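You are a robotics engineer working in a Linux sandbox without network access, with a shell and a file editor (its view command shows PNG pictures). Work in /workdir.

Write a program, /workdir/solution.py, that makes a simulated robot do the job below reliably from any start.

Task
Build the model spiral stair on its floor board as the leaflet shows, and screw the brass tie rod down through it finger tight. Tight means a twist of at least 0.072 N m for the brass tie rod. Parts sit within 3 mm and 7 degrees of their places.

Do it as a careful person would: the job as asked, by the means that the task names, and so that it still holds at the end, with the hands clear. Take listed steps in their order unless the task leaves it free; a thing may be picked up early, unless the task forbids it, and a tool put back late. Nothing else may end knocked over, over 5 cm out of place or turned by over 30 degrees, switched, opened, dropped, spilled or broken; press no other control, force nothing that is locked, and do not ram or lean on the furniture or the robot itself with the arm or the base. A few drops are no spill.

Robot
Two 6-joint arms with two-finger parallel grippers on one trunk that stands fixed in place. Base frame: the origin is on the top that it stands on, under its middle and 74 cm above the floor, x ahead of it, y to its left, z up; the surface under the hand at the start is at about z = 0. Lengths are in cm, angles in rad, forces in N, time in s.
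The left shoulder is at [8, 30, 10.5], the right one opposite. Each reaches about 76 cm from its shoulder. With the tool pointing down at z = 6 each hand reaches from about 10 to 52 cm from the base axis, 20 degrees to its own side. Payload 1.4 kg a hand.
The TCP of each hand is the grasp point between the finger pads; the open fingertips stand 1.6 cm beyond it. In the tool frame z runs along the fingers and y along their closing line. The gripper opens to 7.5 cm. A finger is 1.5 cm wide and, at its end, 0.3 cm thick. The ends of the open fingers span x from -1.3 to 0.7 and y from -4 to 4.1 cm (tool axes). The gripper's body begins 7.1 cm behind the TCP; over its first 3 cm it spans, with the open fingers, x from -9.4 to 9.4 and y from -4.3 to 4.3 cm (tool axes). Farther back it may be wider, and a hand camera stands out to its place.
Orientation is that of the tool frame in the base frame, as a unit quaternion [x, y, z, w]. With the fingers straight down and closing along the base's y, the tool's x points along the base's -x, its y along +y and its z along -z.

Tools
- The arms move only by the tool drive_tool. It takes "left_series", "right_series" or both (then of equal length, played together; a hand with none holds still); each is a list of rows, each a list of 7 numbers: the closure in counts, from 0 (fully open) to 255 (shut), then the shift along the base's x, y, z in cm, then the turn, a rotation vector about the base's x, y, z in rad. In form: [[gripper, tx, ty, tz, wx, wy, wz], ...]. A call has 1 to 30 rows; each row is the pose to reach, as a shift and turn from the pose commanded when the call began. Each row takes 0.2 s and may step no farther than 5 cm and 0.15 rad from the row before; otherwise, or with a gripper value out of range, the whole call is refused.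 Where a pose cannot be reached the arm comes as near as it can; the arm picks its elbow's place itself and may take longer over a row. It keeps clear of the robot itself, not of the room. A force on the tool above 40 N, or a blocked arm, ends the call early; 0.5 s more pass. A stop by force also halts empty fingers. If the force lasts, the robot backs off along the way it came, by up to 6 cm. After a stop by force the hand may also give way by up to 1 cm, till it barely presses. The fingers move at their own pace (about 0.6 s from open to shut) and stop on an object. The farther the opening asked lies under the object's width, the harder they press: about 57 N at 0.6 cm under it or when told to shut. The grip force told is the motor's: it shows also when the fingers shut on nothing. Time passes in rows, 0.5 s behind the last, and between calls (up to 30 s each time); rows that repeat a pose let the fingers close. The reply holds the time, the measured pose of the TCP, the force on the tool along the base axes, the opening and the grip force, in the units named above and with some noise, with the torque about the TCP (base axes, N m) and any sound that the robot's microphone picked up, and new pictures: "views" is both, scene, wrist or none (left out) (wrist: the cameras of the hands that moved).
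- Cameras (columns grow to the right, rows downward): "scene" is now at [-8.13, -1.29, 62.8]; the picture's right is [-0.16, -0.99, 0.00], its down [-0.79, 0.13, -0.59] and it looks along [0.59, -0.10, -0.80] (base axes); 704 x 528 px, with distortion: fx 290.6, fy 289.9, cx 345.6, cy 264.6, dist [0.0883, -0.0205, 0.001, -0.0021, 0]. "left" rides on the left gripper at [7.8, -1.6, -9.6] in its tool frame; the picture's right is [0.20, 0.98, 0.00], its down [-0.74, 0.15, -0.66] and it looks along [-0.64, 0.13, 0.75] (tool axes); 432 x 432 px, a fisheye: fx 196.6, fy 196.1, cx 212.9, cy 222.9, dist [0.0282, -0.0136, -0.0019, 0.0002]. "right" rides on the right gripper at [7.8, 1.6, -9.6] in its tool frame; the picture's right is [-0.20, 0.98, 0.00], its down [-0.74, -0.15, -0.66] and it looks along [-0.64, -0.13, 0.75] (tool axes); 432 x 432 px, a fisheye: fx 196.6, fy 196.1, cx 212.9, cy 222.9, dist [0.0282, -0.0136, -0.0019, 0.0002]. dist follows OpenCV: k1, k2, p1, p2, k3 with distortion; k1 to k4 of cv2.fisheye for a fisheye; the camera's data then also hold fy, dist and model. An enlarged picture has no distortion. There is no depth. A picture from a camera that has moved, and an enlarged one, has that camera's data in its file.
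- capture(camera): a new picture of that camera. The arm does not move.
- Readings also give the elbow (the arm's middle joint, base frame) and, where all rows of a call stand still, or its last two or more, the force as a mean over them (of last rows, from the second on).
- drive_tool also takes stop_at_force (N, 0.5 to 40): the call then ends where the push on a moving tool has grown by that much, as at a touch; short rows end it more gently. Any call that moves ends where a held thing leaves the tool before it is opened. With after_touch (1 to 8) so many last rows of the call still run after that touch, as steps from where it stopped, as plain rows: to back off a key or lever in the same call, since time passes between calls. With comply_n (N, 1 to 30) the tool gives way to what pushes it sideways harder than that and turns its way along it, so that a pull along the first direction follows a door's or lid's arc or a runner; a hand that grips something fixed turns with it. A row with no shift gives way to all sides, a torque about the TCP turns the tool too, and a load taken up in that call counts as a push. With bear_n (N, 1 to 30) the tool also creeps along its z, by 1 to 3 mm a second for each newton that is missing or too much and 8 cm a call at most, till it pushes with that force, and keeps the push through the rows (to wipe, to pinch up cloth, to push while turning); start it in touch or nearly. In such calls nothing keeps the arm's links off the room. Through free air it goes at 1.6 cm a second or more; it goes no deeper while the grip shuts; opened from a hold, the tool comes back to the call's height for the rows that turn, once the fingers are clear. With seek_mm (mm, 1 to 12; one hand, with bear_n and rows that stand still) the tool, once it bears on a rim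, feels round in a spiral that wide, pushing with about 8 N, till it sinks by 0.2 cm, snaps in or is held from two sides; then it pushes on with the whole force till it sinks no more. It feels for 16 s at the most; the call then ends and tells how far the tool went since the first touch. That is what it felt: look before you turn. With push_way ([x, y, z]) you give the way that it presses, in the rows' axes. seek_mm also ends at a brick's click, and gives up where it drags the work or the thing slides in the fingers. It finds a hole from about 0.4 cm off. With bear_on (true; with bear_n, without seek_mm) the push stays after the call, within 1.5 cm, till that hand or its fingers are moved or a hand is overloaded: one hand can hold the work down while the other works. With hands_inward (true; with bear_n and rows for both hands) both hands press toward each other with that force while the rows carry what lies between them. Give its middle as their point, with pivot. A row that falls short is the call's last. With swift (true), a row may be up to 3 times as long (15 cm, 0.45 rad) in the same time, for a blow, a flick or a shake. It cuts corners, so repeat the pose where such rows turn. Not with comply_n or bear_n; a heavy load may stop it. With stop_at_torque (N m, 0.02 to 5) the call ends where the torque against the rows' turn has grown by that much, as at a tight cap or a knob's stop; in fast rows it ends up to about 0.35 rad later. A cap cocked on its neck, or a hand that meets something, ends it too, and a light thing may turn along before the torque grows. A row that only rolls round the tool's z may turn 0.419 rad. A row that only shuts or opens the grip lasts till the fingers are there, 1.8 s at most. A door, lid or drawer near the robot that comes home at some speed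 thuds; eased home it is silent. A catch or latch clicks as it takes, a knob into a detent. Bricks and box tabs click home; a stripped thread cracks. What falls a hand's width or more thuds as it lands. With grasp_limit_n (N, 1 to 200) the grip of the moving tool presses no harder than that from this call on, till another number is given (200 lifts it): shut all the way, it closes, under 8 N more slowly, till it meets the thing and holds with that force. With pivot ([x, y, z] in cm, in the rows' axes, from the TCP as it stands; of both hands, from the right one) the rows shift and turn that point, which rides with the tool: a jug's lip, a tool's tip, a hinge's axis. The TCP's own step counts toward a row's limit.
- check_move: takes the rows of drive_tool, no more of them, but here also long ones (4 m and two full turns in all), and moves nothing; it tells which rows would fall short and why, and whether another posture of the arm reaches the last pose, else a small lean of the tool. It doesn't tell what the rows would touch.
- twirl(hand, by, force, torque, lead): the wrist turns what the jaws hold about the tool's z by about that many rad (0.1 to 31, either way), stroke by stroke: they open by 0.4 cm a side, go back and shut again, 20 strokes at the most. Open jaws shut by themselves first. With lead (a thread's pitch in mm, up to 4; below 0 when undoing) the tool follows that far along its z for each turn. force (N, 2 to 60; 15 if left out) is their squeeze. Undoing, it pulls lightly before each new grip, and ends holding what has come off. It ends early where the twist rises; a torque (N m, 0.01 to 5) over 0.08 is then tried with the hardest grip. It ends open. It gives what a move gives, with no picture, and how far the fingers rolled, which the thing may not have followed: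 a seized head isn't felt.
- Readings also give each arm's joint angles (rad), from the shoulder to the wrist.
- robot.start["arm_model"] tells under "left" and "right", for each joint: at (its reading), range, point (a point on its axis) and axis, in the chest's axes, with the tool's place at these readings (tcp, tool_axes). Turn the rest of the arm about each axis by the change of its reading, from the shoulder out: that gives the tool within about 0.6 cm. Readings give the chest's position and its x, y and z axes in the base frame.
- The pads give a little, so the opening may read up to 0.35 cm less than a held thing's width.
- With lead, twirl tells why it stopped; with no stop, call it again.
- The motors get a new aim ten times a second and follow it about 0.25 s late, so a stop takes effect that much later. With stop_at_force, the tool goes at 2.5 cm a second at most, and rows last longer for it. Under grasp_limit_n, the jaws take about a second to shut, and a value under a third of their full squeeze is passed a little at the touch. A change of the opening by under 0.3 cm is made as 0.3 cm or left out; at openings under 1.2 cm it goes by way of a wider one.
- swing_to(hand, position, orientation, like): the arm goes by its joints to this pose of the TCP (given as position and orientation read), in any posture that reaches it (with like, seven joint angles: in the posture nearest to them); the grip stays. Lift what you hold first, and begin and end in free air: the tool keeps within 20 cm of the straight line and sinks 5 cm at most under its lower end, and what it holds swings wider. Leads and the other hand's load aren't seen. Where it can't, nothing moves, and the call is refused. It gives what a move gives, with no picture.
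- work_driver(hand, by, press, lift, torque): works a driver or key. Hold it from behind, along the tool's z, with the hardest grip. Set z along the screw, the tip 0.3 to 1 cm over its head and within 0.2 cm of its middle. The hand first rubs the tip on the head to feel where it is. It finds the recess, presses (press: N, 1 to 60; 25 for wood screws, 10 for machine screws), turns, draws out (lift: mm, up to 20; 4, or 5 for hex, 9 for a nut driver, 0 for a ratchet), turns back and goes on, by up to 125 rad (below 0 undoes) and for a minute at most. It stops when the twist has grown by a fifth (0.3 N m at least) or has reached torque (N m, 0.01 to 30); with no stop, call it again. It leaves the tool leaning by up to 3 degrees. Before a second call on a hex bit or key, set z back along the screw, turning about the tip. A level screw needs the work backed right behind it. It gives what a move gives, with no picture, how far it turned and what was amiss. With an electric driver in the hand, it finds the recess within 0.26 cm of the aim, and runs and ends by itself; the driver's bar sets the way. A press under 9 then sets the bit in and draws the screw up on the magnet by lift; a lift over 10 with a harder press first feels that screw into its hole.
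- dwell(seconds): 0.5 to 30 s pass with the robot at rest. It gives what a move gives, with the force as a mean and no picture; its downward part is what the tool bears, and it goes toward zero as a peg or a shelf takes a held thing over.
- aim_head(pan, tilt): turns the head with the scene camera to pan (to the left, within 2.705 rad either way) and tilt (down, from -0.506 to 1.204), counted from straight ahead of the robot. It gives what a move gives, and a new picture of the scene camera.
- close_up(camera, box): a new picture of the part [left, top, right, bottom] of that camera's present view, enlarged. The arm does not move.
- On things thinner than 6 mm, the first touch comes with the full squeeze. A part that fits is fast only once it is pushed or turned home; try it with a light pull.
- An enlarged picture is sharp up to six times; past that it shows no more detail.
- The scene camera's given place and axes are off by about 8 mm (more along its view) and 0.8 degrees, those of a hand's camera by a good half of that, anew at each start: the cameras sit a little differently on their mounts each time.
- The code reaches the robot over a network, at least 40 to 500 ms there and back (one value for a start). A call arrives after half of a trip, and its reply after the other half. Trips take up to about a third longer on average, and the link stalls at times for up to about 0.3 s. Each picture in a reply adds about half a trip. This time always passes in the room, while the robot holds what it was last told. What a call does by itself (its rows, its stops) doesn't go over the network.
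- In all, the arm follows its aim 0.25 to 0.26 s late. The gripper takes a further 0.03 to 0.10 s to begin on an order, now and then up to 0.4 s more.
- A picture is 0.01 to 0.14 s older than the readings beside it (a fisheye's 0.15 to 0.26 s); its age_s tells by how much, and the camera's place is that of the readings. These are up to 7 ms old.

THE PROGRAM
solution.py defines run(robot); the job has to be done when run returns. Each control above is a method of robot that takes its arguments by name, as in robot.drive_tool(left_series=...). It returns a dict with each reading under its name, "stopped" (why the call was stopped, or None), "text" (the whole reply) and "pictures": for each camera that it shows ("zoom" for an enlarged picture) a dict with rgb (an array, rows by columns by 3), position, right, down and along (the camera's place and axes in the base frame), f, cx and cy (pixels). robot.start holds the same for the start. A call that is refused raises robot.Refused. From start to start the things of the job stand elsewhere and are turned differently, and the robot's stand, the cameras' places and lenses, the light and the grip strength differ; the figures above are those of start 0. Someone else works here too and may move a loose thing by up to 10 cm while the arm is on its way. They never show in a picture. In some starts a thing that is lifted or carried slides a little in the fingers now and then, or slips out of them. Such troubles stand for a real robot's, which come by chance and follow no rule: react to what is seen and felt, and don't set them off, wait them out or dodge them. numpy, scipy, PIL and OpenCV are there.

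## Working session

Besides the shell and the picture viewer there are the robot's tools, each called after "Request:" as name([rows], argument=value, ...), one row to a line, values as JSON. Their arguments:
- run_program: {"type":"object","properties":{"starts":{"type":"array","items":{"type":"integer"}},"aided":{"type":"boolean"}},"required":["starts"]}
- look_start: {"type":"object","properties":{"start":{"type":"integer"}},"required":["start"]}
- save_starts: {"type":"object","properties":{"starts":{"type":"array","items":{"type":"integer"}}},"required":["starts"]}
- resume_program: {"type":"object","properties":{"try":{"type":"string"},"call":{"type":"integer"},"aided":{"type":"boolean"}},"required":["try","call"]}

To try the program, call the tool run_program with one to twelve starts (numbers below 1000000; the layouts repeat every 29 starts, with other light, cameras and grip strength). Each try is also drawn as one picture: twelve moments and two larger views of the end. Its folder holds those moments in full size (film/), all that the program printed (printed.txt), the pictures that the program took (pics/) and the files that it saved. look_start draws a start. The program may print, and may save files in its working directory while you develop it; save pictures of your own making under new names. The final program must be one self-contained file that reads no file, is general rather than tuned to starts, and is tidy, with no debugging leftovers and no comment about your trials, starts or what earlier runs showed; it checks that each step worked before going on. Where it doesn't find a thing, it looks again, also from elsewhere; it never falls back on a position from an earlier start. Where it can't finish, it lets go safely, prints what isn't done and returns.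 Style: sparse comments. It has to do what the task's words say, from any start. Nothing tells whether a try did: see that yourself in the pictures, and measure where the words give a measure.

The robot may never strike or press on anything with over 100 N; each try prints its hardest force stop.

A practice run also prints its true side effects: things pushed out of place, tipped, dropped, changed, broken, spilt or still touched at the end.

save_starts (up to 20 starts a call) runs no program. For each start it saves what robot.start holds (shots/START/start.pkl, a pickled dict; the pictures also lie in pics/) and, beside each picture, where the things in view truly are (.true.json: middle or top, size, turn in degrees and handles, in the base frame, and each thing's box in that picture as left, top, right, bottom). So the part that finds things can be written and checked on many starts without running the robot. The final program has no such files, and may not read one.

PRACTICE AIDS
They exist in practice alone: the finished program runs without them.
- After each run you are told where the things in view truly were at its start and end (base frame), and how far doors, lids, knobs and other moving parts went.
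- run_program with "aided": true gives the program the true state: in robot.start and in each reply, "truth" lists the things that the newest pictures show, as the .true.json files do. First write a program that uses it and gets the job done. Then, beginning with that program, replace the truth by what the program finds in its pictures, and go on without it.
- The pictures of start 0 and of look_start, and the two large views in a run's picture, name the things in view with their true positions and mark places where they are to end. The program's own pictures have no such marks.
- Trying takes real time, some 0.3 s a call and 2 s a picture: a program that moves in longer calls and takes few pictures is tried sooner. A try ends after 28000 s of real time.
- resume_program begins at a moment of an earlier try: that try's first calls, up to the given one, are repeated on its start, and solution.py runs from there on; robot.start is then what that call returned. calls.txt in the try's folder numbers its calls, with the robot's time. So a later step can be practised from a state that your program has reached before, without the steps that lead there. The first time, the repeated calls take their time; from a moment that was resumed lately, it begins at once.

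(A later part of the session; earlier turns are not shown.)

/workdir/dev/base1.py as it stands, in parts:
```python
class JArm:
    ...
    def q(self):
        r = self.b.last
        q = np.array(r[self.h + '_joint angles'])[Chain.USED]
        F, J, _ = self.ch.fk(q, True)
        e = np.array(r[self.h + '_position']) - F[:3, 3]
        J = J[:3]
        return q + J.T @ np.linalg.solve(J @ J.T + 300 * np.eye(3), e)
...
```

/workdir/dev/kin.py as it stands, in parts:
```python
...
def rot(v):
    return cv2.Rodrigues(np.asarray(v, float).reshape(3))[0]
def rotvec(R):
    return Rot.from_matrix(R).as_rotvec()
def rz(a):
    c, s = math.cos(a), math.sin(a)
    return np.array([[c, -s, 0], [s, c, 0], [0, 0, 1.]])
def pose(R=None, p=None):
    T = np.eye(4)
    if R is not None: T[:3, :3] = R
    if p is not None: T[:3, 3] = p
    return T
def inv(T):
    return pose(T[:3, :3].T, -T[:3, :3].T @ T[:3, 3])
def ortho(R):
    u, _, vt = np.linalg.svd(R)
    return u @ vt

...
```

View /workdir/pics/a.png

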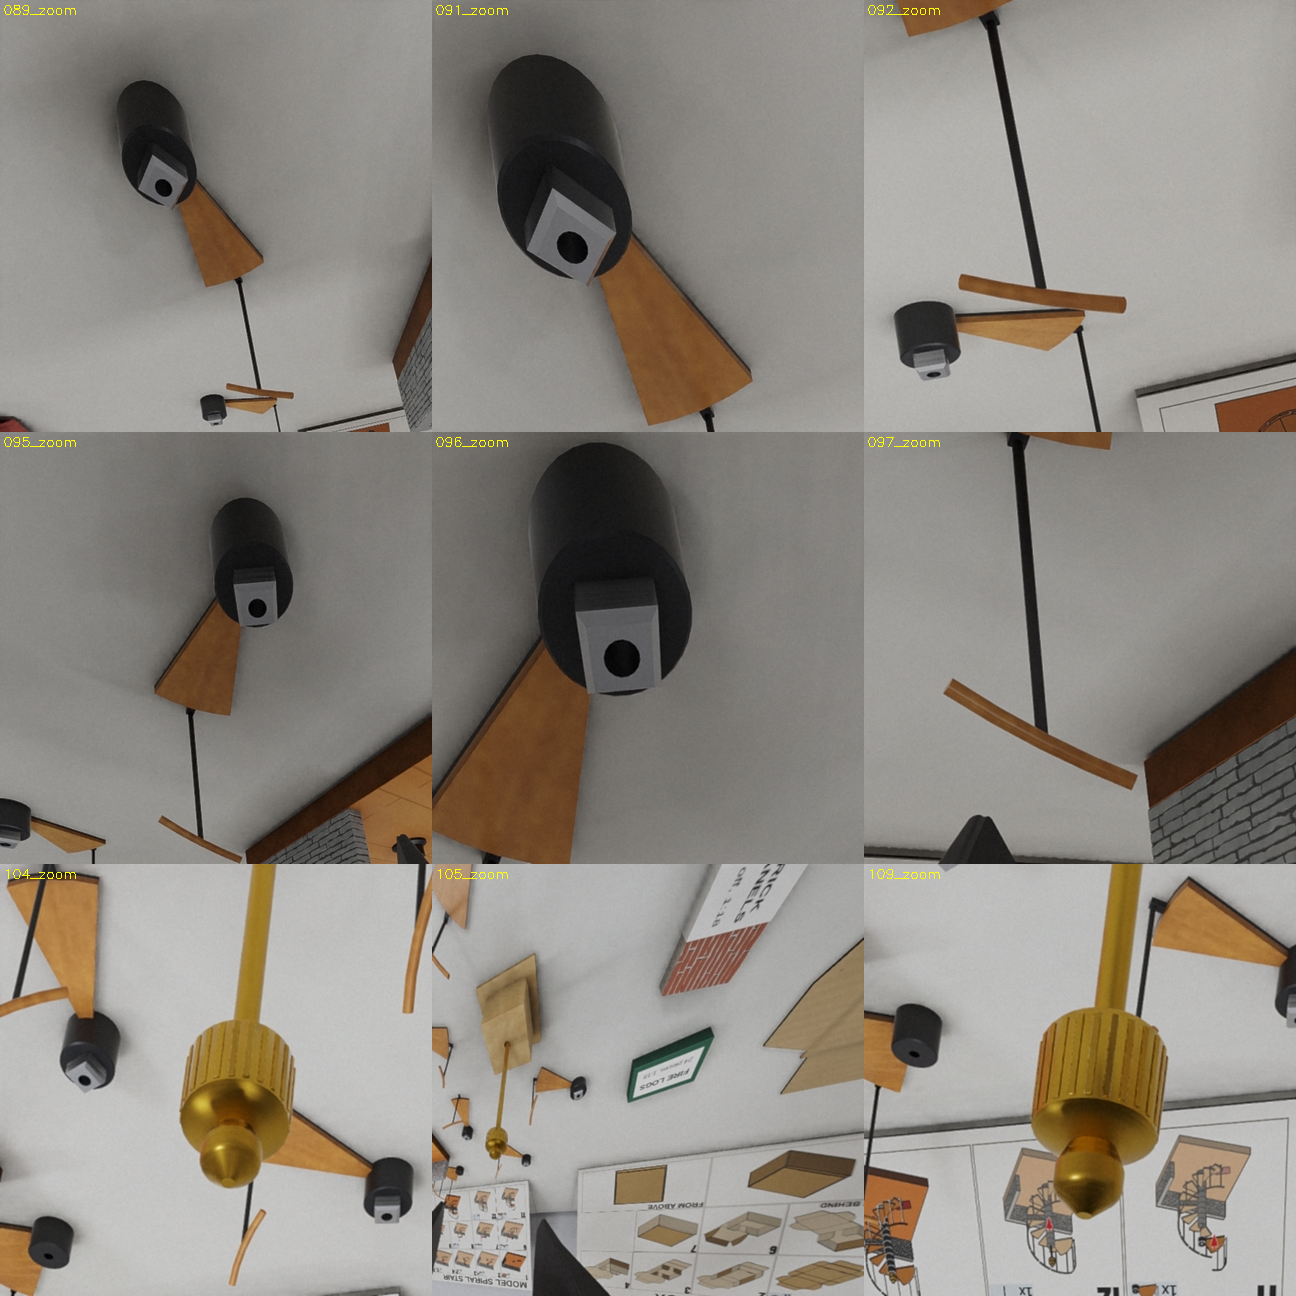

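```bash
cd /workdir/dev; cat > vis.py <<'EOF'
# ---------------------------------------------------------------- solids

TABLE, BLACK, WOOD, EDGE, STEEL, FLOOR, PLINTH, WALL, RED, BRASS, HAND, BLOCK, BORE = range(13)
COLOURS = np.array([[170, 170, 170], [38, 38, 40], [165, 105, 45], [85, 52, 25], [140, 140, 145], [175, 110, 45],
                    [70, 38, 15], [115, 112, 112], [135, 45, 50], [150, 112, 25], [42, 42, 42], [170, 140, 90],
                    [15, 15, 15]], float)


class Solid:
    """A convex solid; paint gives a face's material from its normal."""

    def __init__(self, points, paint, outline=True):
        self.points = np.array(points, float)
        self.outline = outline
        hull = ConvexHull(self.points)
        planes, face = [], []
        for e in hull.equations:
            same = [i for i, p in enumerate(planes) if np.abs(p - e).max() < 1e-6]
            if not same:
                planes.append(e)
            face.append(same[0] if same else len(planes) - 1)
        planes = np.array(planes)
        self.normals, self.offsets = planes[:, :3], -planes[:, 3]
        self.material = np.array([paint(n) if callable(paint) else paint for n in self.normals])
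        edges = []
        for s, (tri, near) in enumerate(zip(hull.simplices, hull.neighbors)):
            for k in range(3):
                if face[s] < face[near[k]]:
                    edges.append([tri[k - 1], tri[k - 2], face[s], face[near[k]]])
        self.edges = np.array(edges)
        self.sharp = (self.normals[self.edges[:, 2]] * self.normals[self.edges[:, 3]]).sum(1) < 0.75
        self.centre = (self.points.min(0) + self.points.max(0)) / 2
        self.radius = np.linalg.norm(self.points - self.centre, axis=1).max()


def ring(r, z, n=40, turn=0.0):
    a = turn + np.arange(n) * 2 * np.pi / n
    r = r / math.sqrt(math.cos(np.pi / n)) if n > 4 else r * math.sqrt(2)
    return np.c_[r * np.cos(a), r * np.sin(a), np.full(n, z)]


def turned(profile, n=40, turn=0.0):
    return np.vstack([ring(r, z, n, turn) for r, z in profile])


def block(x, y, z):
    return np.array([[a, b, c] for a in x for b in y for c in z], float)


def tube(a, b, r, n=12):
    d = np.array(b, float) - a
    w = d / np.linalg.norm(d)
    u = np.cross(w, [0.31, 0.95, 0.02] if abs(w[2]) > 0.8 else [0, 0, 1.0])
    u /= np.linalg.norm(u)
    return turned([(r, 0), (r, np.linalg.norm(d))], n) @ np.array([u, np.cross(w, u), w]) + a


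def polar(r, angle, z):
    return np.array([r * math.cos(angle), r * math.sin(angle), z])


def cast(bodies, eye, rays):
    """First hit of unit rays: distance, material, and an id of the face."""
    n = len(rays)
    depth, material, ident = np.full(n, np.inf), np.zeros(n, int), np.full(n, -1)
    for b, (solids, T) in enumerate(bodies):
        o, v = T[:3, :3].T @ (eye - T[:3, 3]), rays @ T[:3, :3]
        c = np.array([s.centre for s in solids]) - o
        near = (c * c).sum(1) - (v @ c.T) ** 2 < np.array([s.radius for s in solids]) ** 2
        for k in np.flatnonzero(near.any(0)):
            s, i = solids[k], np.flatnonzero(near[:, k])
            slope = v[i] @ s.normals.T
            slope[np.abs(slope) < 1e-12] = 1e-12
            t = (s.offsets - s.normals @ o) / slope
            enter = np.where(slope < 0, t, -np.inf)
            face, first = enter.argmax(1), enter.max(1)
            hit = (first < np.where(slope > 0, t, np.inf).min(1)) & (first > 0) & (first < depth[i])
            i, face = i[hit], face[hit]
            depth[i], material[i], ident[i] = first[hit], s.material[face], (b * 1000 + k) * 1000 + face
    return depth, material, ident


# ---------------------------------------------------------------- pictures

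def unit(v):
    return v / np.linalg.norm(v, axis=-1, keepdims=True)


class View:
    def __init__(self, picture):
        p = picture
        self.rgb = np.asarray(p['rgb'])[:, :, :3].astype(np.float32)
        self.h, self.w = self.rgb.shape[:2]
        self.T = pose(ortho(np.array([p['right'], p['down'], p['along']], float).T), p['position'])
        self.f, self.c = np.array([p['f'], p.get('fy') or p['f']]), np.array([p['cx'], p['cy']])
        self.fisheye = p.get('model') == 'fisheye'
        self.k = np.array(p['dist'], float) if p.get('dist') is not None else np.zeros(5)

    @property
    def eye(self):
        return self.T[:3, 3]

    def project(self, X):
        c = (np.asarray(X, float) - self.eye) @ self.T[:3, :3]
        k = self.k
        if self.fisheye:
            r = np.hypot(c[..., 0], c[..., 1]) + 1e-9
            a = np.arctan2(r, c[..., 2])
            s = np.minimum(a * a, 2.5)
            m = c[..., :2] * (a * (1 + s * (k[0] + s * (k[1] + s * (k[2] + s * k[3])))) / r)[..., None]
        else:
            m = c[..., :2] / np.maximum(c[..., 2:], 1e-3)
            x, y = m[..., 0], m[..., 1]
            s = np.minimum(x * x + y * y, 3.0)
            m = m * (1 + s * (k[0] + s * (k[1] + s * k[4])))[..., None] + np.stack(
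                [2 * k[2] * x * y + k[3] * (s + 2 * x * x), k[2] * (s + 2 * y * y) + 2 * k[3] * x * y], -1)
        return m * self.f + self.c

    def rays(self, uv):
        m = ((np.asarray(uv, float) - self.c) / self.f).reshape(-1, 1, 2)
        if self.fisheye:
            m = cv2.fisheye.undistortPoints(m, np.eye(3), self.k)
        elif self.k.any():
            m = cv2.undistortPoints(m, np.eye(3), self.k)
        return unit(np.c_[m.reshape(-1, 2), np.ones(len(m))]) @ self.T[:3, :3].T

    def inside(self, uv, margin=2.0):
        ok = (uv >= margin).all(-1) & (uv[..., 0] < self.w - 1 - margin) & (uv[..., 1] < self.h - 1 - margin)
        if self.fisheye:
            ok &= np.linalg.norm(uv - self.c, axis=-1) < 0.505 * self.w - margin
        return ok

    def sample(self, uv, image=None):
        uv = np.asarray(uv, np.float32)
        flat = uv.reshape(-1, 2)
        pad = np.zeros((-len(flat) % 512, 2), np.float32)
        image = self.rgb if image is None else image
        out = cv2.remap(image, np.vstack([flat, pad]).reshape(-1, 512, 2), None, cv2.INTER_LINEAR,
                        borderMode=cv2.BORDER_REPLICATE)
        return out.reshape(-1, *image.shape[2:])[:len(flat)].reshape(*uv.shape[:-1], *image.shape[2:])


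# ---------------------------------------------------------------- fitting a model's edges to pictures

def contour(solids, T, view, others, spacing):
    """Points on the model's edges that should show, with the colour step expected across each."""
    eye = T[:3, :3].T @ (view.eye - T[:3, 3])
    ends, info = [], []
    for k, s in enumerate(solids):
        if s.outline:
            front = s.normals @ eye > s.offsets
            a, b = front[s.edges[:, 2]], front[s.edges[:, 3]]
            e = np.flatnonzero((a != b) | (a & b & s.sharp))
            ends.append(s.points[s.edges[e, :2]])
            info.append(np.c_[np.full(len(e), k), s.edges[e], (a & b)[e]])
    ends, info = np.vstack(ends), np.vstack(info)
    world = ends @ T[:3, :3].T + T[:3, 3]
    span = np.linalg.norm(unit(world[:, 0] - view.eye) - unit(world[:, 1] - view.eye), axis=1) * view.f[0]
    count = np.diff(np.floor(np.r_[0, np.cumsum(span)] / spacing)).astype(int)
    e = np.repeat(np.arange(len(ends)), count)
    share = ((np.arange(len(e)) - np.repeat(np.cumsum(count) - count, count) + 0.5) / count[e])[:, None]
    X = world[e, 0] * (1 - share) + world[e, 1] * share
    keep = view.inside(view.project(X))
    e, share, X = e[keep], share[keep], X[keep]
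    if len(e) == 0:
        return None
    along = unit(world[e, 1] - world[e, 0])
    ray, far = unit(X - view.eye), np.linalg.norm(X - view.eye, axis=1)
    side = unit(np.cross(along, ray) + 1e-12)
    uv = view.project(X)
    tangent = unit(view.project(X + 0.01 * along) - uv + 1e-12)
    normal = np.c_[-tangent[:, 1], tangent[:, 0]]
    gain = ((view.project(X + 0.01 * side) - uv) * normal).sum(1) * 100
    normal *= np.where(gain < 0, -1, 1)[:, None]
    crease = info[e, 5] == 1
    off = side * np.where(crease, 2.5 / (np.abs(gain) + 1e-6), np.minimum(1.5 / (np.abs(gain) + 1e-6), 0.12))[:, None]
    depth, material, ident = (a.reshape(3, -1) for a in cast(
        [(solids, T)] + list(others), view.eye, np.vstack([ray, unit(X - off - view.eye), unit(X + off - view.eye)])))
    faces = np.sort(info[e, :1] * 1000 + info[e, 3:5], axis=1)
    step = COLOURS[material[2]] - COLOURS[material[1]]
    own = (ident[1:] >= 0) & (ident[1:] < 1000000)
    keep = (depth[0] > far - 0.04) & (np.linalg.norm(step, axis=1) > 45) & own.any(0)
    keep &= (own | (depth[1:] > far - 0.15)).all(0)
    keep &= ~crease | (np.sort(ident[1:].T, axis=1) == faces).all(1)
    if not keep.any():
        return None
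    return dict(local=((X - T[:3, 3]) @ T[:3, :3])[keep], normal=normal[keep], step=step[keep],
                solid=info[e, 0][keep], ends=info[e, 1:3][keep], share=share[keep], material=material[1:, keep].T)


def find_edges(view, uv, normal, step, reach):
    """Offsets along the normals to the best matching colour steps, and their strengths."""
    stride = max(1.0, reach / 14)
    n = int(np.ceil(reach / stride)) + 2
    s = np.arange(-n, n + 1) * stride
    tangent = np.c_[normal[:, 1], -normal[:, 0]]
    line = uv[:, None] + s[:, None] * normal[:, None]
    image = view.rgb if stride < 1.5 else cv2.GaussianBlur(view.rgb, (0, 0), 0.45 * stride)
    profile = sum(view.sample(line + t * stride * tangent[:, None], image) for t in (-1.2, 0, 1.2)) / 3
    grad = profile[:, 2:] - profile[:, :-2]
    size = np.linalg.norm(grad, axis=2) + 1e-6
    score = (grad * unit(step)[:, None]).sum(2)
    score = np.where(view.inside(line[:, 1:-1], 1), np.maximum(score, 0) ** 2 / size, 0)
    mid = score[:, 1:-1]
    peak = (mid >= score[:, :-2]) & (mid > score[:, 2:])
    i = (np.minimum(mid, 60) ** 0.7 * mid ** 0.3 * peak * np.exp(-0.7 * (s[2:-2] / reach) ** 2)).argmax(1) + 1
    rows = np.arange(len(uv))
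    a, b, c = score[rows, i - 1], score[rows, i], score[rows, i + 1]
    offset = s[i + 1] + stride * np.clip(0.5 * (a - c) / np.minimum(a - 2 * b + c, -1e-6), -0.5, 0.5)
    return offset, np.where(peak[rows, i - 1], b, 0)


def nudge(T, d):
    return pose(rot(d[3:]) @ T[:3, :3], T[:3, 3] + d[:3])


def between(A, B):
    """Shift and turn that take pose A to pose B."""
    return np.r_[B[:3, 3] - A[:3, 3], rotvec(B[:3, :3] @ A[:3, :3].T)]


def fit(solids, T, views, others=(), reaches=(6, 3, 2), prior=None, sigma=(1, 1, 1, 0.15, 0.15, 0.15), spacing=4.0):
    """Pose of a model in the views; returns it with the share and the number of edge points that agree."""
    prior = T if prior is None else prior
    stiff = np.diag(1 / np.square(sigma))
    share, agree = 0.0, 0
    for reach in reaches:
        found, total = [], 0
        for view in views:
            c = contour(solids, T, view, others, spacing)
            if c:
                uv = view.project(c['local'] @ T[:3, :3].T + T[:3, 3])
                offset, strength = find_edges(view, uv, c['normal'], c['step'], reach)
                weight = np.clip((strength - 5) / 20, 0, 1)
                found.append((view, c['local'], c['normal'], uv + offset[:, None] * c['normal'], weight))
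                total += len(uv)
        if total < 8:
            return T, 0.0, 0
        for scale in np.geomspace(reach * 0.7, max(0.6, reach * 0.15), 5):
            H, g = stiff.copy(), stiff @ between(T, prior)
            agree = 0
            for view, local, normal, target, weight in found:
                arm = local @ T[:3, :3].T
                uv = view.project(arm + T[:3, 3])
                G = np.stack([((view.project(arm + T[:3, 3] + d) - uv) * normal).sum(1) for d in np.eye(3) * 1e-3], 1)
                J = np.c_[G, np.cross(arm, G)] * 1e3
                r = ((target - uv) * normal).sum(1)
                w = weight / (1 + (r / scale) ** 2) ** 2 / (4 * scale ** 2)
                H += (J.T * w) @ J
                g += J.T @ (w * r)
                agree += int(((np.abs(r) < 1.3) & (weight > 0.1)).sum())
            T = nudge(T, np.linalg.solve(H, g))
        share = agree / total
    return T, share, agree
EOF
cat > head.py <<'EOF'
from scipy.spatial import ConvexHull
EOF
cat > mod0.py <<'EOF'
P0 = dict(R=0.9, H=1.3, a=0.5, hs=0.5, ch=0.1, bore=0.22, Rp=5.7, al=0.26, z0=0.15, z1=0.4, Rb=6.1, rb=0.09, zr=6.0, sl=1.3, rr=0.14, be=0.25, st=np.pi/6, ri=0.0,
          bev=0.03, chz=0.1, ab=0.0, Rr=6.1, R0=5.6, al0=0.25,
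          zf=2.0, wz=6.3, wt=1.0, wl=1.5, pH=1.0, fR=1.2, fh=0.1, fh2=0.25, bs=-2.09, mr=4.5, ma=-2.62, mx=1.5, my=1.0, half=9.0, fR2=0.95)
def up(top, side):
    return lambda n: top if n[2] > 0.3 else side
def spigot(P, z, turn):
    return [Solid(turned([(P['a'], z), (P['a'], z + P['hs'] - P['chz']), (P['a'] - P['ch'], z + P['hs'])], 4, turn + np.pi / 4), up(STEEL, BLACK)),
            Solid(turned([(P['bore'], z + P['hs'] - 0.01), (P['bore'], z + P['hs'] + 0.003)], 20), BORE)]
def tread_model(P):
    S = [Solid(turned([(P['R'], 0), (P['R'], P['H'] - P['bev']), (P['R'] - P['bev'], P['H'])]), BLACK)] + spigot(P, P['H'], P['st'])
    def sector(R, al, z0, z1):
        return [polar(R, a, z) for a in np.linspace(-al, al, 7) for z in (z0, z1)] + [[0.6, s * (0.6 * np.tan(al) + P['ri']), z] for s in (-1, 1) for z in (z0, z1)]
    S.append(Solid(sector(P['Rp'], P['al'], P['z0'], P['z1']), up(WOOD, EDGE)))
    S.append(Solid(sector(P['R0'], P['al0'], 0, P['z0']), BLACK))
    S.append(Solid(tube(polar(P['Rb'], P['ab'], 0.3), polar(P['Rb'], P['ab'], P['zr']), P['rb']), BLACK))
    S.append(Solid(block([P['Rp'] - 0.1, P['Rb'] + 0.12], [-0.13, 0.13], [0, 0.3]), BLACK, outline=False))
    pts = [polar(P['Rr'], a, P['zr'] + P['sl'] * a / (np.pi / 6)) for a in np.linspace(-P['be'], P['be'], 5)]
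    S += [Solid(tube(a, b, P['rr']), WOOD) for a, b in zip(pts, pts[1:])]
    return S
def board_model(P):
    h, zf = P['half'], P['zf']
    S = [Solid(block([-h, h], [-h, h], [0, zf]), up(FLOOR, PLINTH)),
         Solid(block([h - P['wt'], h], [-h, h], [zf, P['wz']]), WALL),
         Solid(block([-P['wl'], h - P['wt']], [-h, -h + P['wt']], [zf, P['wz']]), WALL),
         Solid(turned([(P['fR'], zf), (P['fR'], zf + P['fh']), (P['fR2'], zf + P['fh2'])]), BLACK),
         Solid(turned([(P['R'], zf), (P['R'], zf + P['pH'])]), BLACK)] + spigot(P, zf + P['pH'], P['bs'] - np.pi/2)
    S.append(Solid(block([P['mr'] - P['mx'], P['mr'] + P['mx']], [-P['my'], P['my']], [zf, zf + 0.02]) @ rz(P['ma'] - np.pi/2).T, RED))
    return S
EOF
cat > dbg.py <<'EOF'
def draw(view, bodies, k=1, hidden=()):
    im = cv2.resize(np.ascontiguousarray(view.rgb[:, :, ::-1]).astype(np.uint8), None, fx=k, fy=k, interpolation=cv2.INTER_CUBIC)
    for i, (S, T) in enumerate(bodies):
        c = contour(S, T, view, [b for j, b in enumerate(bodies) if j != i] + list(hidden), 4.0 / min(k,1.5))
        if not c: continue
        uv = view.project(c['local'] @ T[:3, :3].T + T[:3, 3])
        off, st = find_edges(view, uv, c['normal'], c['step'], 3)
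        for u, o, s in zip(uv, off, st):
            cv2.circle(im, tuple(np.round(((u + 0.5) * k - 0.5) * 16).astype(int)), 16, (0, 255, 0) if abs(o) < 1.3 and s > 7 else (255, 0, 255), -1, cv2.LINE_AA, 4)
    return im
def sheet(ims, path, cols=3):
    H = max(i.shape[0] for i in ims); W = max(i.shape[1] for i in ims)
    ims = [np.pad(i, ((0, H - i.shape[0]), (0, W - i.shape[1]), (0, 0))) for i in ims]
    while len(ims) % cols: ims.append(np.zeros_like(ims[0]))
    cv2.imwrite(path, np.vstack([np.hstack(ims[i:i + cols]) for i in range(0, len(ims), cols)]))
EOF
cat > an2.py <<'EOF'
import pickle
for f in ['kin','head','vis','mod0','dbg']: exec(open(f+'.py').read())
np.set_printoptions(precision=2,suppress=True,linewidth=220)
log,shots=pickle.load(open('/workdir/runs/003_start0/data.pkl','rb'))
print([(i,s['tag']) for i,s in enumerate(shots)])
B=board_model(P0); Tr=tread_model(P0)
ims=[]
for i in (12,15,18):
    v=View(shots[i]); T=pose(None,[32.5,-8,0])
    ims.append(draw(v,[(B,T)]))
for i in (4,7,10):
    v=View(shots[i]); T=pose(rz(np.radians(8)),[26.7-2.67,-26.8-.37,0])
    ims.append(draw(v,[(Tr,T)]))
sheet(ims,'../pics/a.png')
EOF
python3 an2.py
```

```text
[(0, 'gripper'), (1, 'start'), (2, 'fingers'), (3, 'tread'), (4, 'tread'), (5, 'hub'), (6, 'tread'), (7, 'tread'), (8, 'hub'), (9, 'tread'), (10, 'tread'), (11, 'hub'), (12, 'board'), (13, 'board'), (14, 'base'), (15, 'board'), (16, 'board'), (17, 'base'), (18, 'board'), (19, 'board'), (20, 'base'), (21, 'gripper')]
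```

View /workdir/pics/a.png

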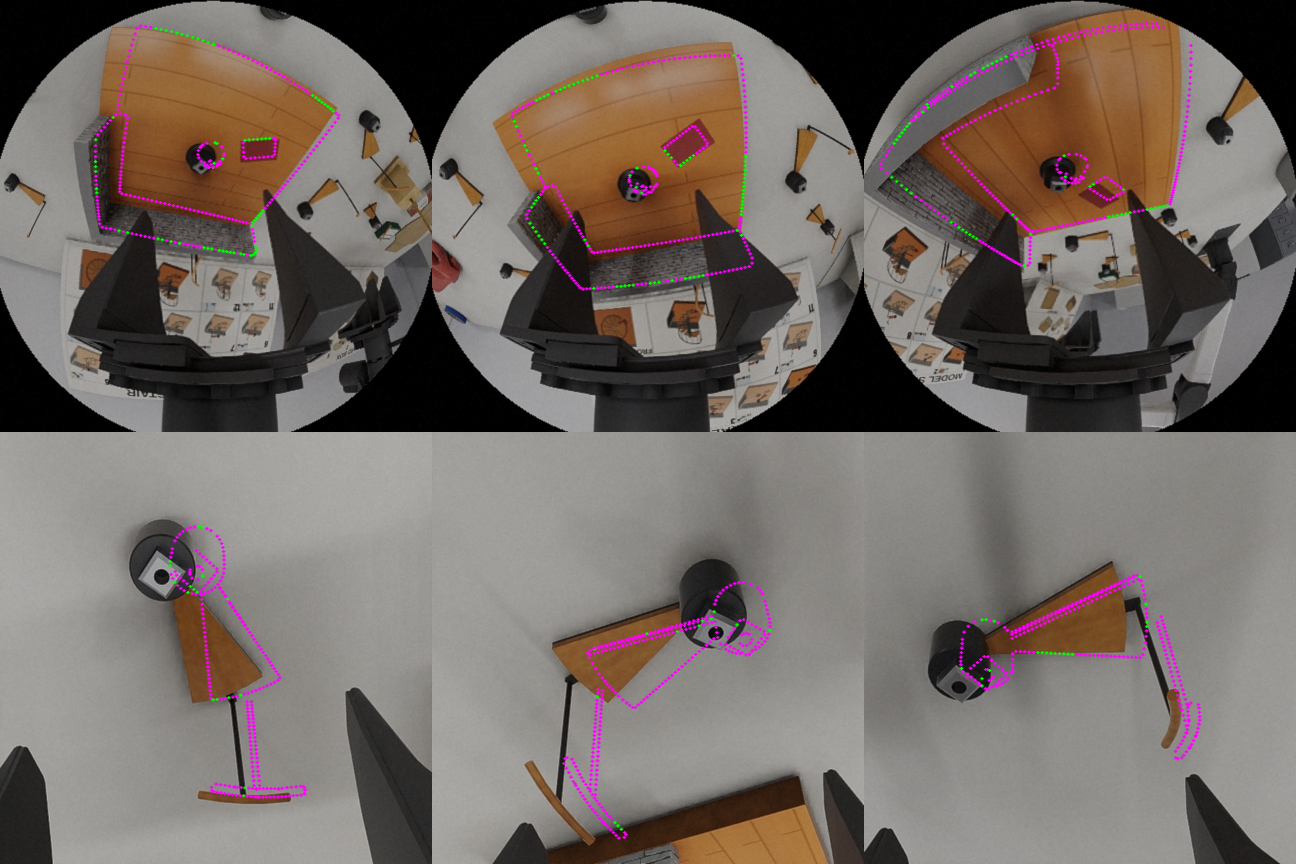

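```bash
cd /workdir/dev; cat > calib.py <<'EOF'
def calibrate(make, P, names, groups, reaches, psig=0.3, verbose=True, spacing=3.0):
    """groups: list of [T, views, others]"""
    P = dict(P); P00 = dict(P)
    for reach in reaches:
        S = make(P)
        D = []
        for nme in names:
            Q = dict(P); Q[nme] += 1e-4
            D.append([(b.points - a.points) / 1e-4 for a, b in zip(S, make(Q))])
        obs = []
        for gi, g in enumerate(groups):
            T, views = g[:2]; others = g[2] if len(g) > 2 else []
            for view in views:
                c = contour(S, T, view, others, spacing)
                if not c: continue
                arm = c['local'] @ T[:3, :3].T
                uv = view.project(arm + T[:3, 3])
                off, st = find_edges(view, uv, c['normal'], c['step'], reach)
                G = np.stack([((view.project(arm + T[:3, 3] + d) - uv) * c['normal']).sum(1) for d in np.eye(3) * 1e-3], 1) * 1e3
                J = np.zeros((len(uv), len(names) + 6 * len(groups)))
                J[:, len(names) + 6 * gi:len(names) + 6 * gi + 6] = np.c_[G, np.cross(arm, G)]
                GL = G @ T[:3, :3]
                for k, d in enumerate(D):
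                    dX = np.array([d[s][e[0]] * (1 - u[0]) + d[s][e[1]] * u[0] for s, e, u in zip(c['solid'], c['ends'], c['share'])])
                    J[:, k] = (GL * dX).sum(1)
                obs.append((J, off, np.clip((st - 5) / 20, 0, 1)))
        J, r, w0 = (np.concatenate(x) for x in zip(*obs))
        x = np.zeros(J.shape[1])
        pr = np.r_[np.full(len(names), 1 / psig ** 2), np.tile([1, 1, 1, 30, 30, 30], len(groups))]
        x0 = np.r_[[P00[n] - P[n] for n in names], np.zeros(6 * len(groups))]
        for scale in np.geomspace(reach * 0.7, max(0.6, reach * 0.2), 6):
            w = w0 / (1 + ((r - J @ x) / scale) ** 2) ** 2 / (4 * scale ** 2)
            H = (J.T * w) @ J + np.diag(pr)
            x = np.linalg.solve(H, J.T @ (w * r) + pr * x0)
        for k, n in enumerate(names): P[n] += x[k]
        for gi, g in enumerate(groups): g[0] = nudge(g[0], x[len(names) + 6 * gi:][:6])
        res = r - J @ x
        if verbose: print('reach', reach, 'inl', np.mean((np.abs(res) < 1.3) & (w0 > .1)).round(3), 'mad', np.median(np.abs(res[w0 > .3])).round(3))
    sd = np.sqrt(np.diag(np.linalg.inv(H)))
    print(', '.join(f'{n}={P[n]:.3f}(±{s:.3f})' for n, s in zip(names, sd)))
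    return P
def aim(T, view, X, uv):
    """turn pose T about the eye so that local point X lands on pixel uv"""
    a = unit(T[:3, :3] @ X + T[:3, 3] - view.eye); b = view.rays([uv])[0]
    R = rot(np.cross(a, b))
    return pose(R @ T[:3, :3], R @ (T[:3, 3] - view.eye) + view.eye)
EOF
cat > an3.py <<'EOF'
import pickle, time
for f in ['kin','head','vis','mod0','dbg','calib']: exec(open(f+'.py').read())
np.set_printoptions(precision=2,suppress=True,linewidth=220)
log,s3=pickle.load(open('/workdir/runs/003_start0/data.pkl','rb'))
log,s5=pickle.load(open('/workdir/runs/005_start0/data.pkl','rb'))
print([(i,s['tag']) for i,s in enumerate(s5)])
P=dict(P0)
T0=pose(rz(np.radians(8)),[26.7-2.67,-26.8-.37,0])
groups=[]
for sh,idx,uv in [(s3,(4,5),(161,144)),(s3,(7,8),(283,201)),(s3,(10,11),(95,255)),(s5,(13,14,15),(163,187)),(s5,(17,18,19),(257,175))]:
    vs=[View(sh[i]) for i in idx]
    T=aim(T0,vs[0],np.array([0,0,1.8]),uv)
    t=time.time()
    T,sh_,n=fit(tread_model(P),T,vs[:1],reaches=(20,12,8,5))
    print(sh_,n,time.time()-t)
    groups.append([T,vs])
names='R a hs ch chz bore Rp al z0 z1 Rb rb zr sl rr be st ri Rr ab R0 al0'.split()
P=calibrate(tread_model,P,names,groups,(12,8,6,4,3,3,2,2),psig=0.1)
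for g in groups: print(between(T0,g[0])[:3],np.degrees(between(T0,g[0])[3:]))
ims=[draw(v,[(tread_model(P),g[0])]) for g in groups for v in g[1]]
sheet(ims[:6]+ims[9:],'../pics/a.png')
pickle.dump((P,[g[0] for g in groups]),open('P1.pkl','wb'))
EOF
python3 an3.py
```

```text
[(0, 'dither'), (1, 'dither'), (2, 'dither'), (3, 'dither'), (4, 'dither'), (5, 'dither'), (6, 'dither'), (7, 'dither'), (8, 'pulse'), (9, 'pulse'), (10, 'pulse'), (11, 'pulse'), (12, 'tread'), (13, 'tread'), (14, 'hub'), (15, 'rail'), (16, 'tread'), (17, 'tread'), (18, 'hub'), (19, 'rail'), (20, 'rod'), (21, 'knob'), (22, 'block'), (23, 'rod'), (24, 'knob')]
0.6022727272727273 159 0.06698966026306152
0.7687296416938111 236 0.06535124778747559
0.6547231270358306 201 0.06377506256103516
0.6788990825688074 148 0.058089494705200195
0.6380597014925373 171 0.06276106834411621
reach 12 inl 0.737 mad 0.42
reach 8 inl 0.828 mad 0.264
reach 6 inl 0.856 mad 0.198
reach 4 inl 0.866 mad 0.187
reach 3 inl 0.875 mad 0.167
reach 3 inl 0.874 mad 0.167
reach 2 inl 0.875 mad 0.159
reach 2 inl 0.876 mad 0.158
R=1.027(±0.008), a=0.503(±0.004), hs=0.718(±0.011), ch=0.100(±0.100), chz=0.120(±0.007), bore=0.228(±0.002), Rp=5.569(±0.037), al=0.261(±0.000), z0=0.084(±0.006), z1=0.299(±0.005), Rb=5.973(±0.039), rb=0.091(±0.001), zr=5.739(±0.037), sl=1.489(±0.012), rr=0.133(±0.002), be=0.236(±0.001), st=0.524(±0.004), ri=0.008(±0.002), Rr=5.960(±0.040), ab=0.000(±0.000), R0=5.569(±0.040), al0=0.267(±0.001)
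[-0.67 -0.92  1.45] [-1.96  0.95  3.4 ]
[ 0.62 -1.56  1.15] [-2.11  0.22  2.54]
[-0.78  0.61  1.22] [-1.62  1.72  3.41]
[-1.16 -1.26  0.67] [-3.06  0.83  1.06]
[ 0.   -1.79  0.7 ] [-2.54  0.02  1.96]
```

View /workdir/pics/a.png

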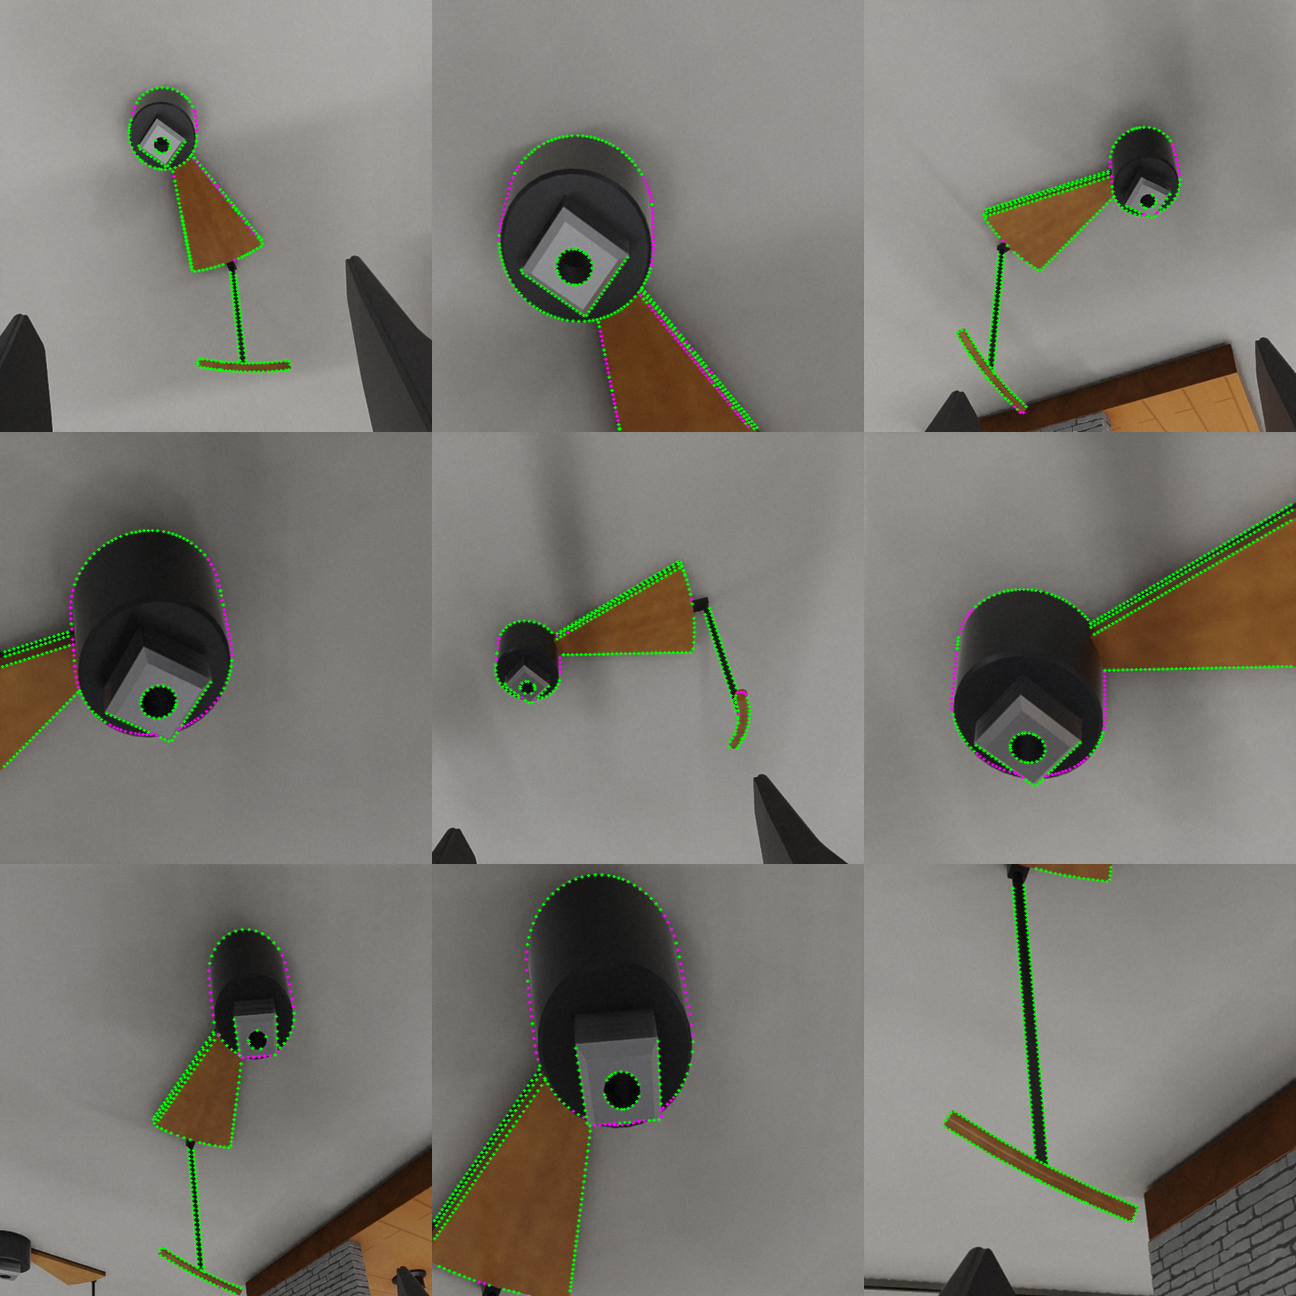

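```bash
cd /workdir/dev; sed -i 's/sum(1) < 0.75/sum(1) < 0.82/' vis.py; cat > an4.py <<'EOF'
import pickle, time
for f in ['kin','head','vis','mod0','dbg','calib']: exec(open(f+'.py').read())
np.set_printoptions(precision=2,suppress=True,linewidth=220)
log,s3=pickle.load(open('/workdir/runs/003_start0/data.pkl','rb'))
log,s5=pickle.load(open('/workdir/runs/005_start0/data.pkl','rb'))
P,Ts=pickle.load(open('P1.pkl','rb'))
P.update(H=1.5,hs=0.5,R=1.0,Rp=5.6,R0=5.6)
groups=[[T,[View(sh[i]) for i in idx]] for T,(sh,idx) in zip(Ts,[(s3,(3,4,5)),(s3,(6,7,8)),(s3,(9,10,11)),(s5,(12,13,14,15)),(s5,(16,17,18,19))])]
names='R H a hs ch chz bore al z0 z1 Rb rb zr sl rr be st ri Rr R0 al0 bev'.split()
P=calibrate(tread_model,P,names,groups,(6,4,3,3,2,2),psig=0.1)
T0=pose(rz(np.radians(8)),[26.7-2.6,-26.8-.37,0])
for g in groups: print(between(T0,g[0])[:3],np.degrees(between(T0,g[0])[3:]))
T0=pose(None,[32.5,-8,0])
P.update(bs=np.radians(-120),ma=np.radians(-150),pH=1.2,fR=1.3)
gb=[]
for idx,uv in [((12,13,14),(201,168)),((15,16,17),(202,190)),((18,19,20),(193,185))]:
    vs=[View(s3[i]) for i in idx]
    T=aim(T0,vs[0],np.array([0,0,3.6]),uv)
    T,a,n=fit(board_model(P),T,vs[:1],reaches=(20,12,8,5,3))
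    print(a,n,between(T0,T)[:3],np.degrees(between(T0,T)[3:]))
    gb.append([T,vs])
P=calibrate(board_model,P,'zf wz wt wl pH fR fh bs mr ma mx my'.split(),gb,(14,12,8,6,4,3,3,2,2),psig=0.3)
for g in gb: print(between(T0,g[0])[:3],np.degrees(between(T0,g[0])[3:]))
ims=[draw(v,[(board_model(P),g[0])]) for g in gb for v in g[1]]
sheet(ims,'../pics/a.png')
pickle.dump((P,[g[0] for g in groups],[g[0] for g in gb]),open('P2.pkl','wb'))
EOF
python3 an4.py
```

```text
reach 6 inl 0.916 mad 0.197
reach 4 inl 0.931 mad 0.158
reach 3 inl 0.931 mad 0.15
reach 3 inl 0.932 mad 0.149
reach 2 inl 0.935 mad 0.145
reach 2 inl 0.934 mad 0.145
R=1.002(±0.002), H=1.532(±0.058), a=0.507(±0.001), hs=0.584(±0.057), ch=0.100(±0.100), chz=0.126(±0.004), bore=0.229(±0.001), al=0.261(±0.000), z0=0.123(±0.006), z1=0.344(±0.005), Rb=6.009(±0.007), rb=0.092(±0.001), zr=5.828(±0.010), sl=1.500(±0.007), rr=0.133(±0.001), be=0.236(±0.001), st=0.524(±0.003), ri=-0.001(±0.002), Rr=6.000(±0.011), R0=5.600(±0.017), al0=0.263(±0.001), bev=0.087(±0.057)
[-0.74 -0.93  1.32] [-2.07  0.97  3.31]
[ 0.57 -1.5   0.99] [-1.62  0.02  2.6 ]
[-0.86  0.53  1.06] [-2.24  1.57  3.35]
[-1.18 -1.29  0.52] [-3.1   0.48  1.07]
[-0.03 -1.76  0.54] [-2.35 -0.29  1.96]
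0.8101694915254237 239 [-0.12 -1.08  1.18] [-1.89 -0.73  2.29]
0.7065868263473054 236 [-0.5  -0.66  1.31] [-1.2   0.04  2.58]
0.7988826815642458 286 [ 0.95 -0.93  0.99] [-1.25 -1.19  2.22]
reach 14 inl 0.747 mad 0.412
reach 12 inl 0.861 mad 0.375
reach 8 inl 0.878 mad 0.333
reach 6 inl 0.884 mad 0.319
reach 4 inl 0.897 mad 0.296
reach 3 inl 0.899 mad 0.273
reach 3 inl 0.898 mad 0.27
reach 2 inl 0.901 mad 0.267
reach 2 inl 0.9 mad 0.262
zf=2.100(±0.112), wz=6.407(±0.114), wt=1.004(±0.009), wl=2.051(±0.011), pH=1.179(±0.004), fR=1.294(±0.002), fh=0.222(±0.010), bs=-2.095(±0.005), mr=5.113(±0.006), ma=-2.705(±0.001), mx=1.707(±0.005), my=1.104(±0.003)
[-0.09 -1.04  1.12] [-1.9  -0.39  2.36]
[-0.46 -0.64  1.26] [-1.49  0.41  2.63]
[ 0.92 -0.89  0.95] [-0.9  -1.07  2.31]
```

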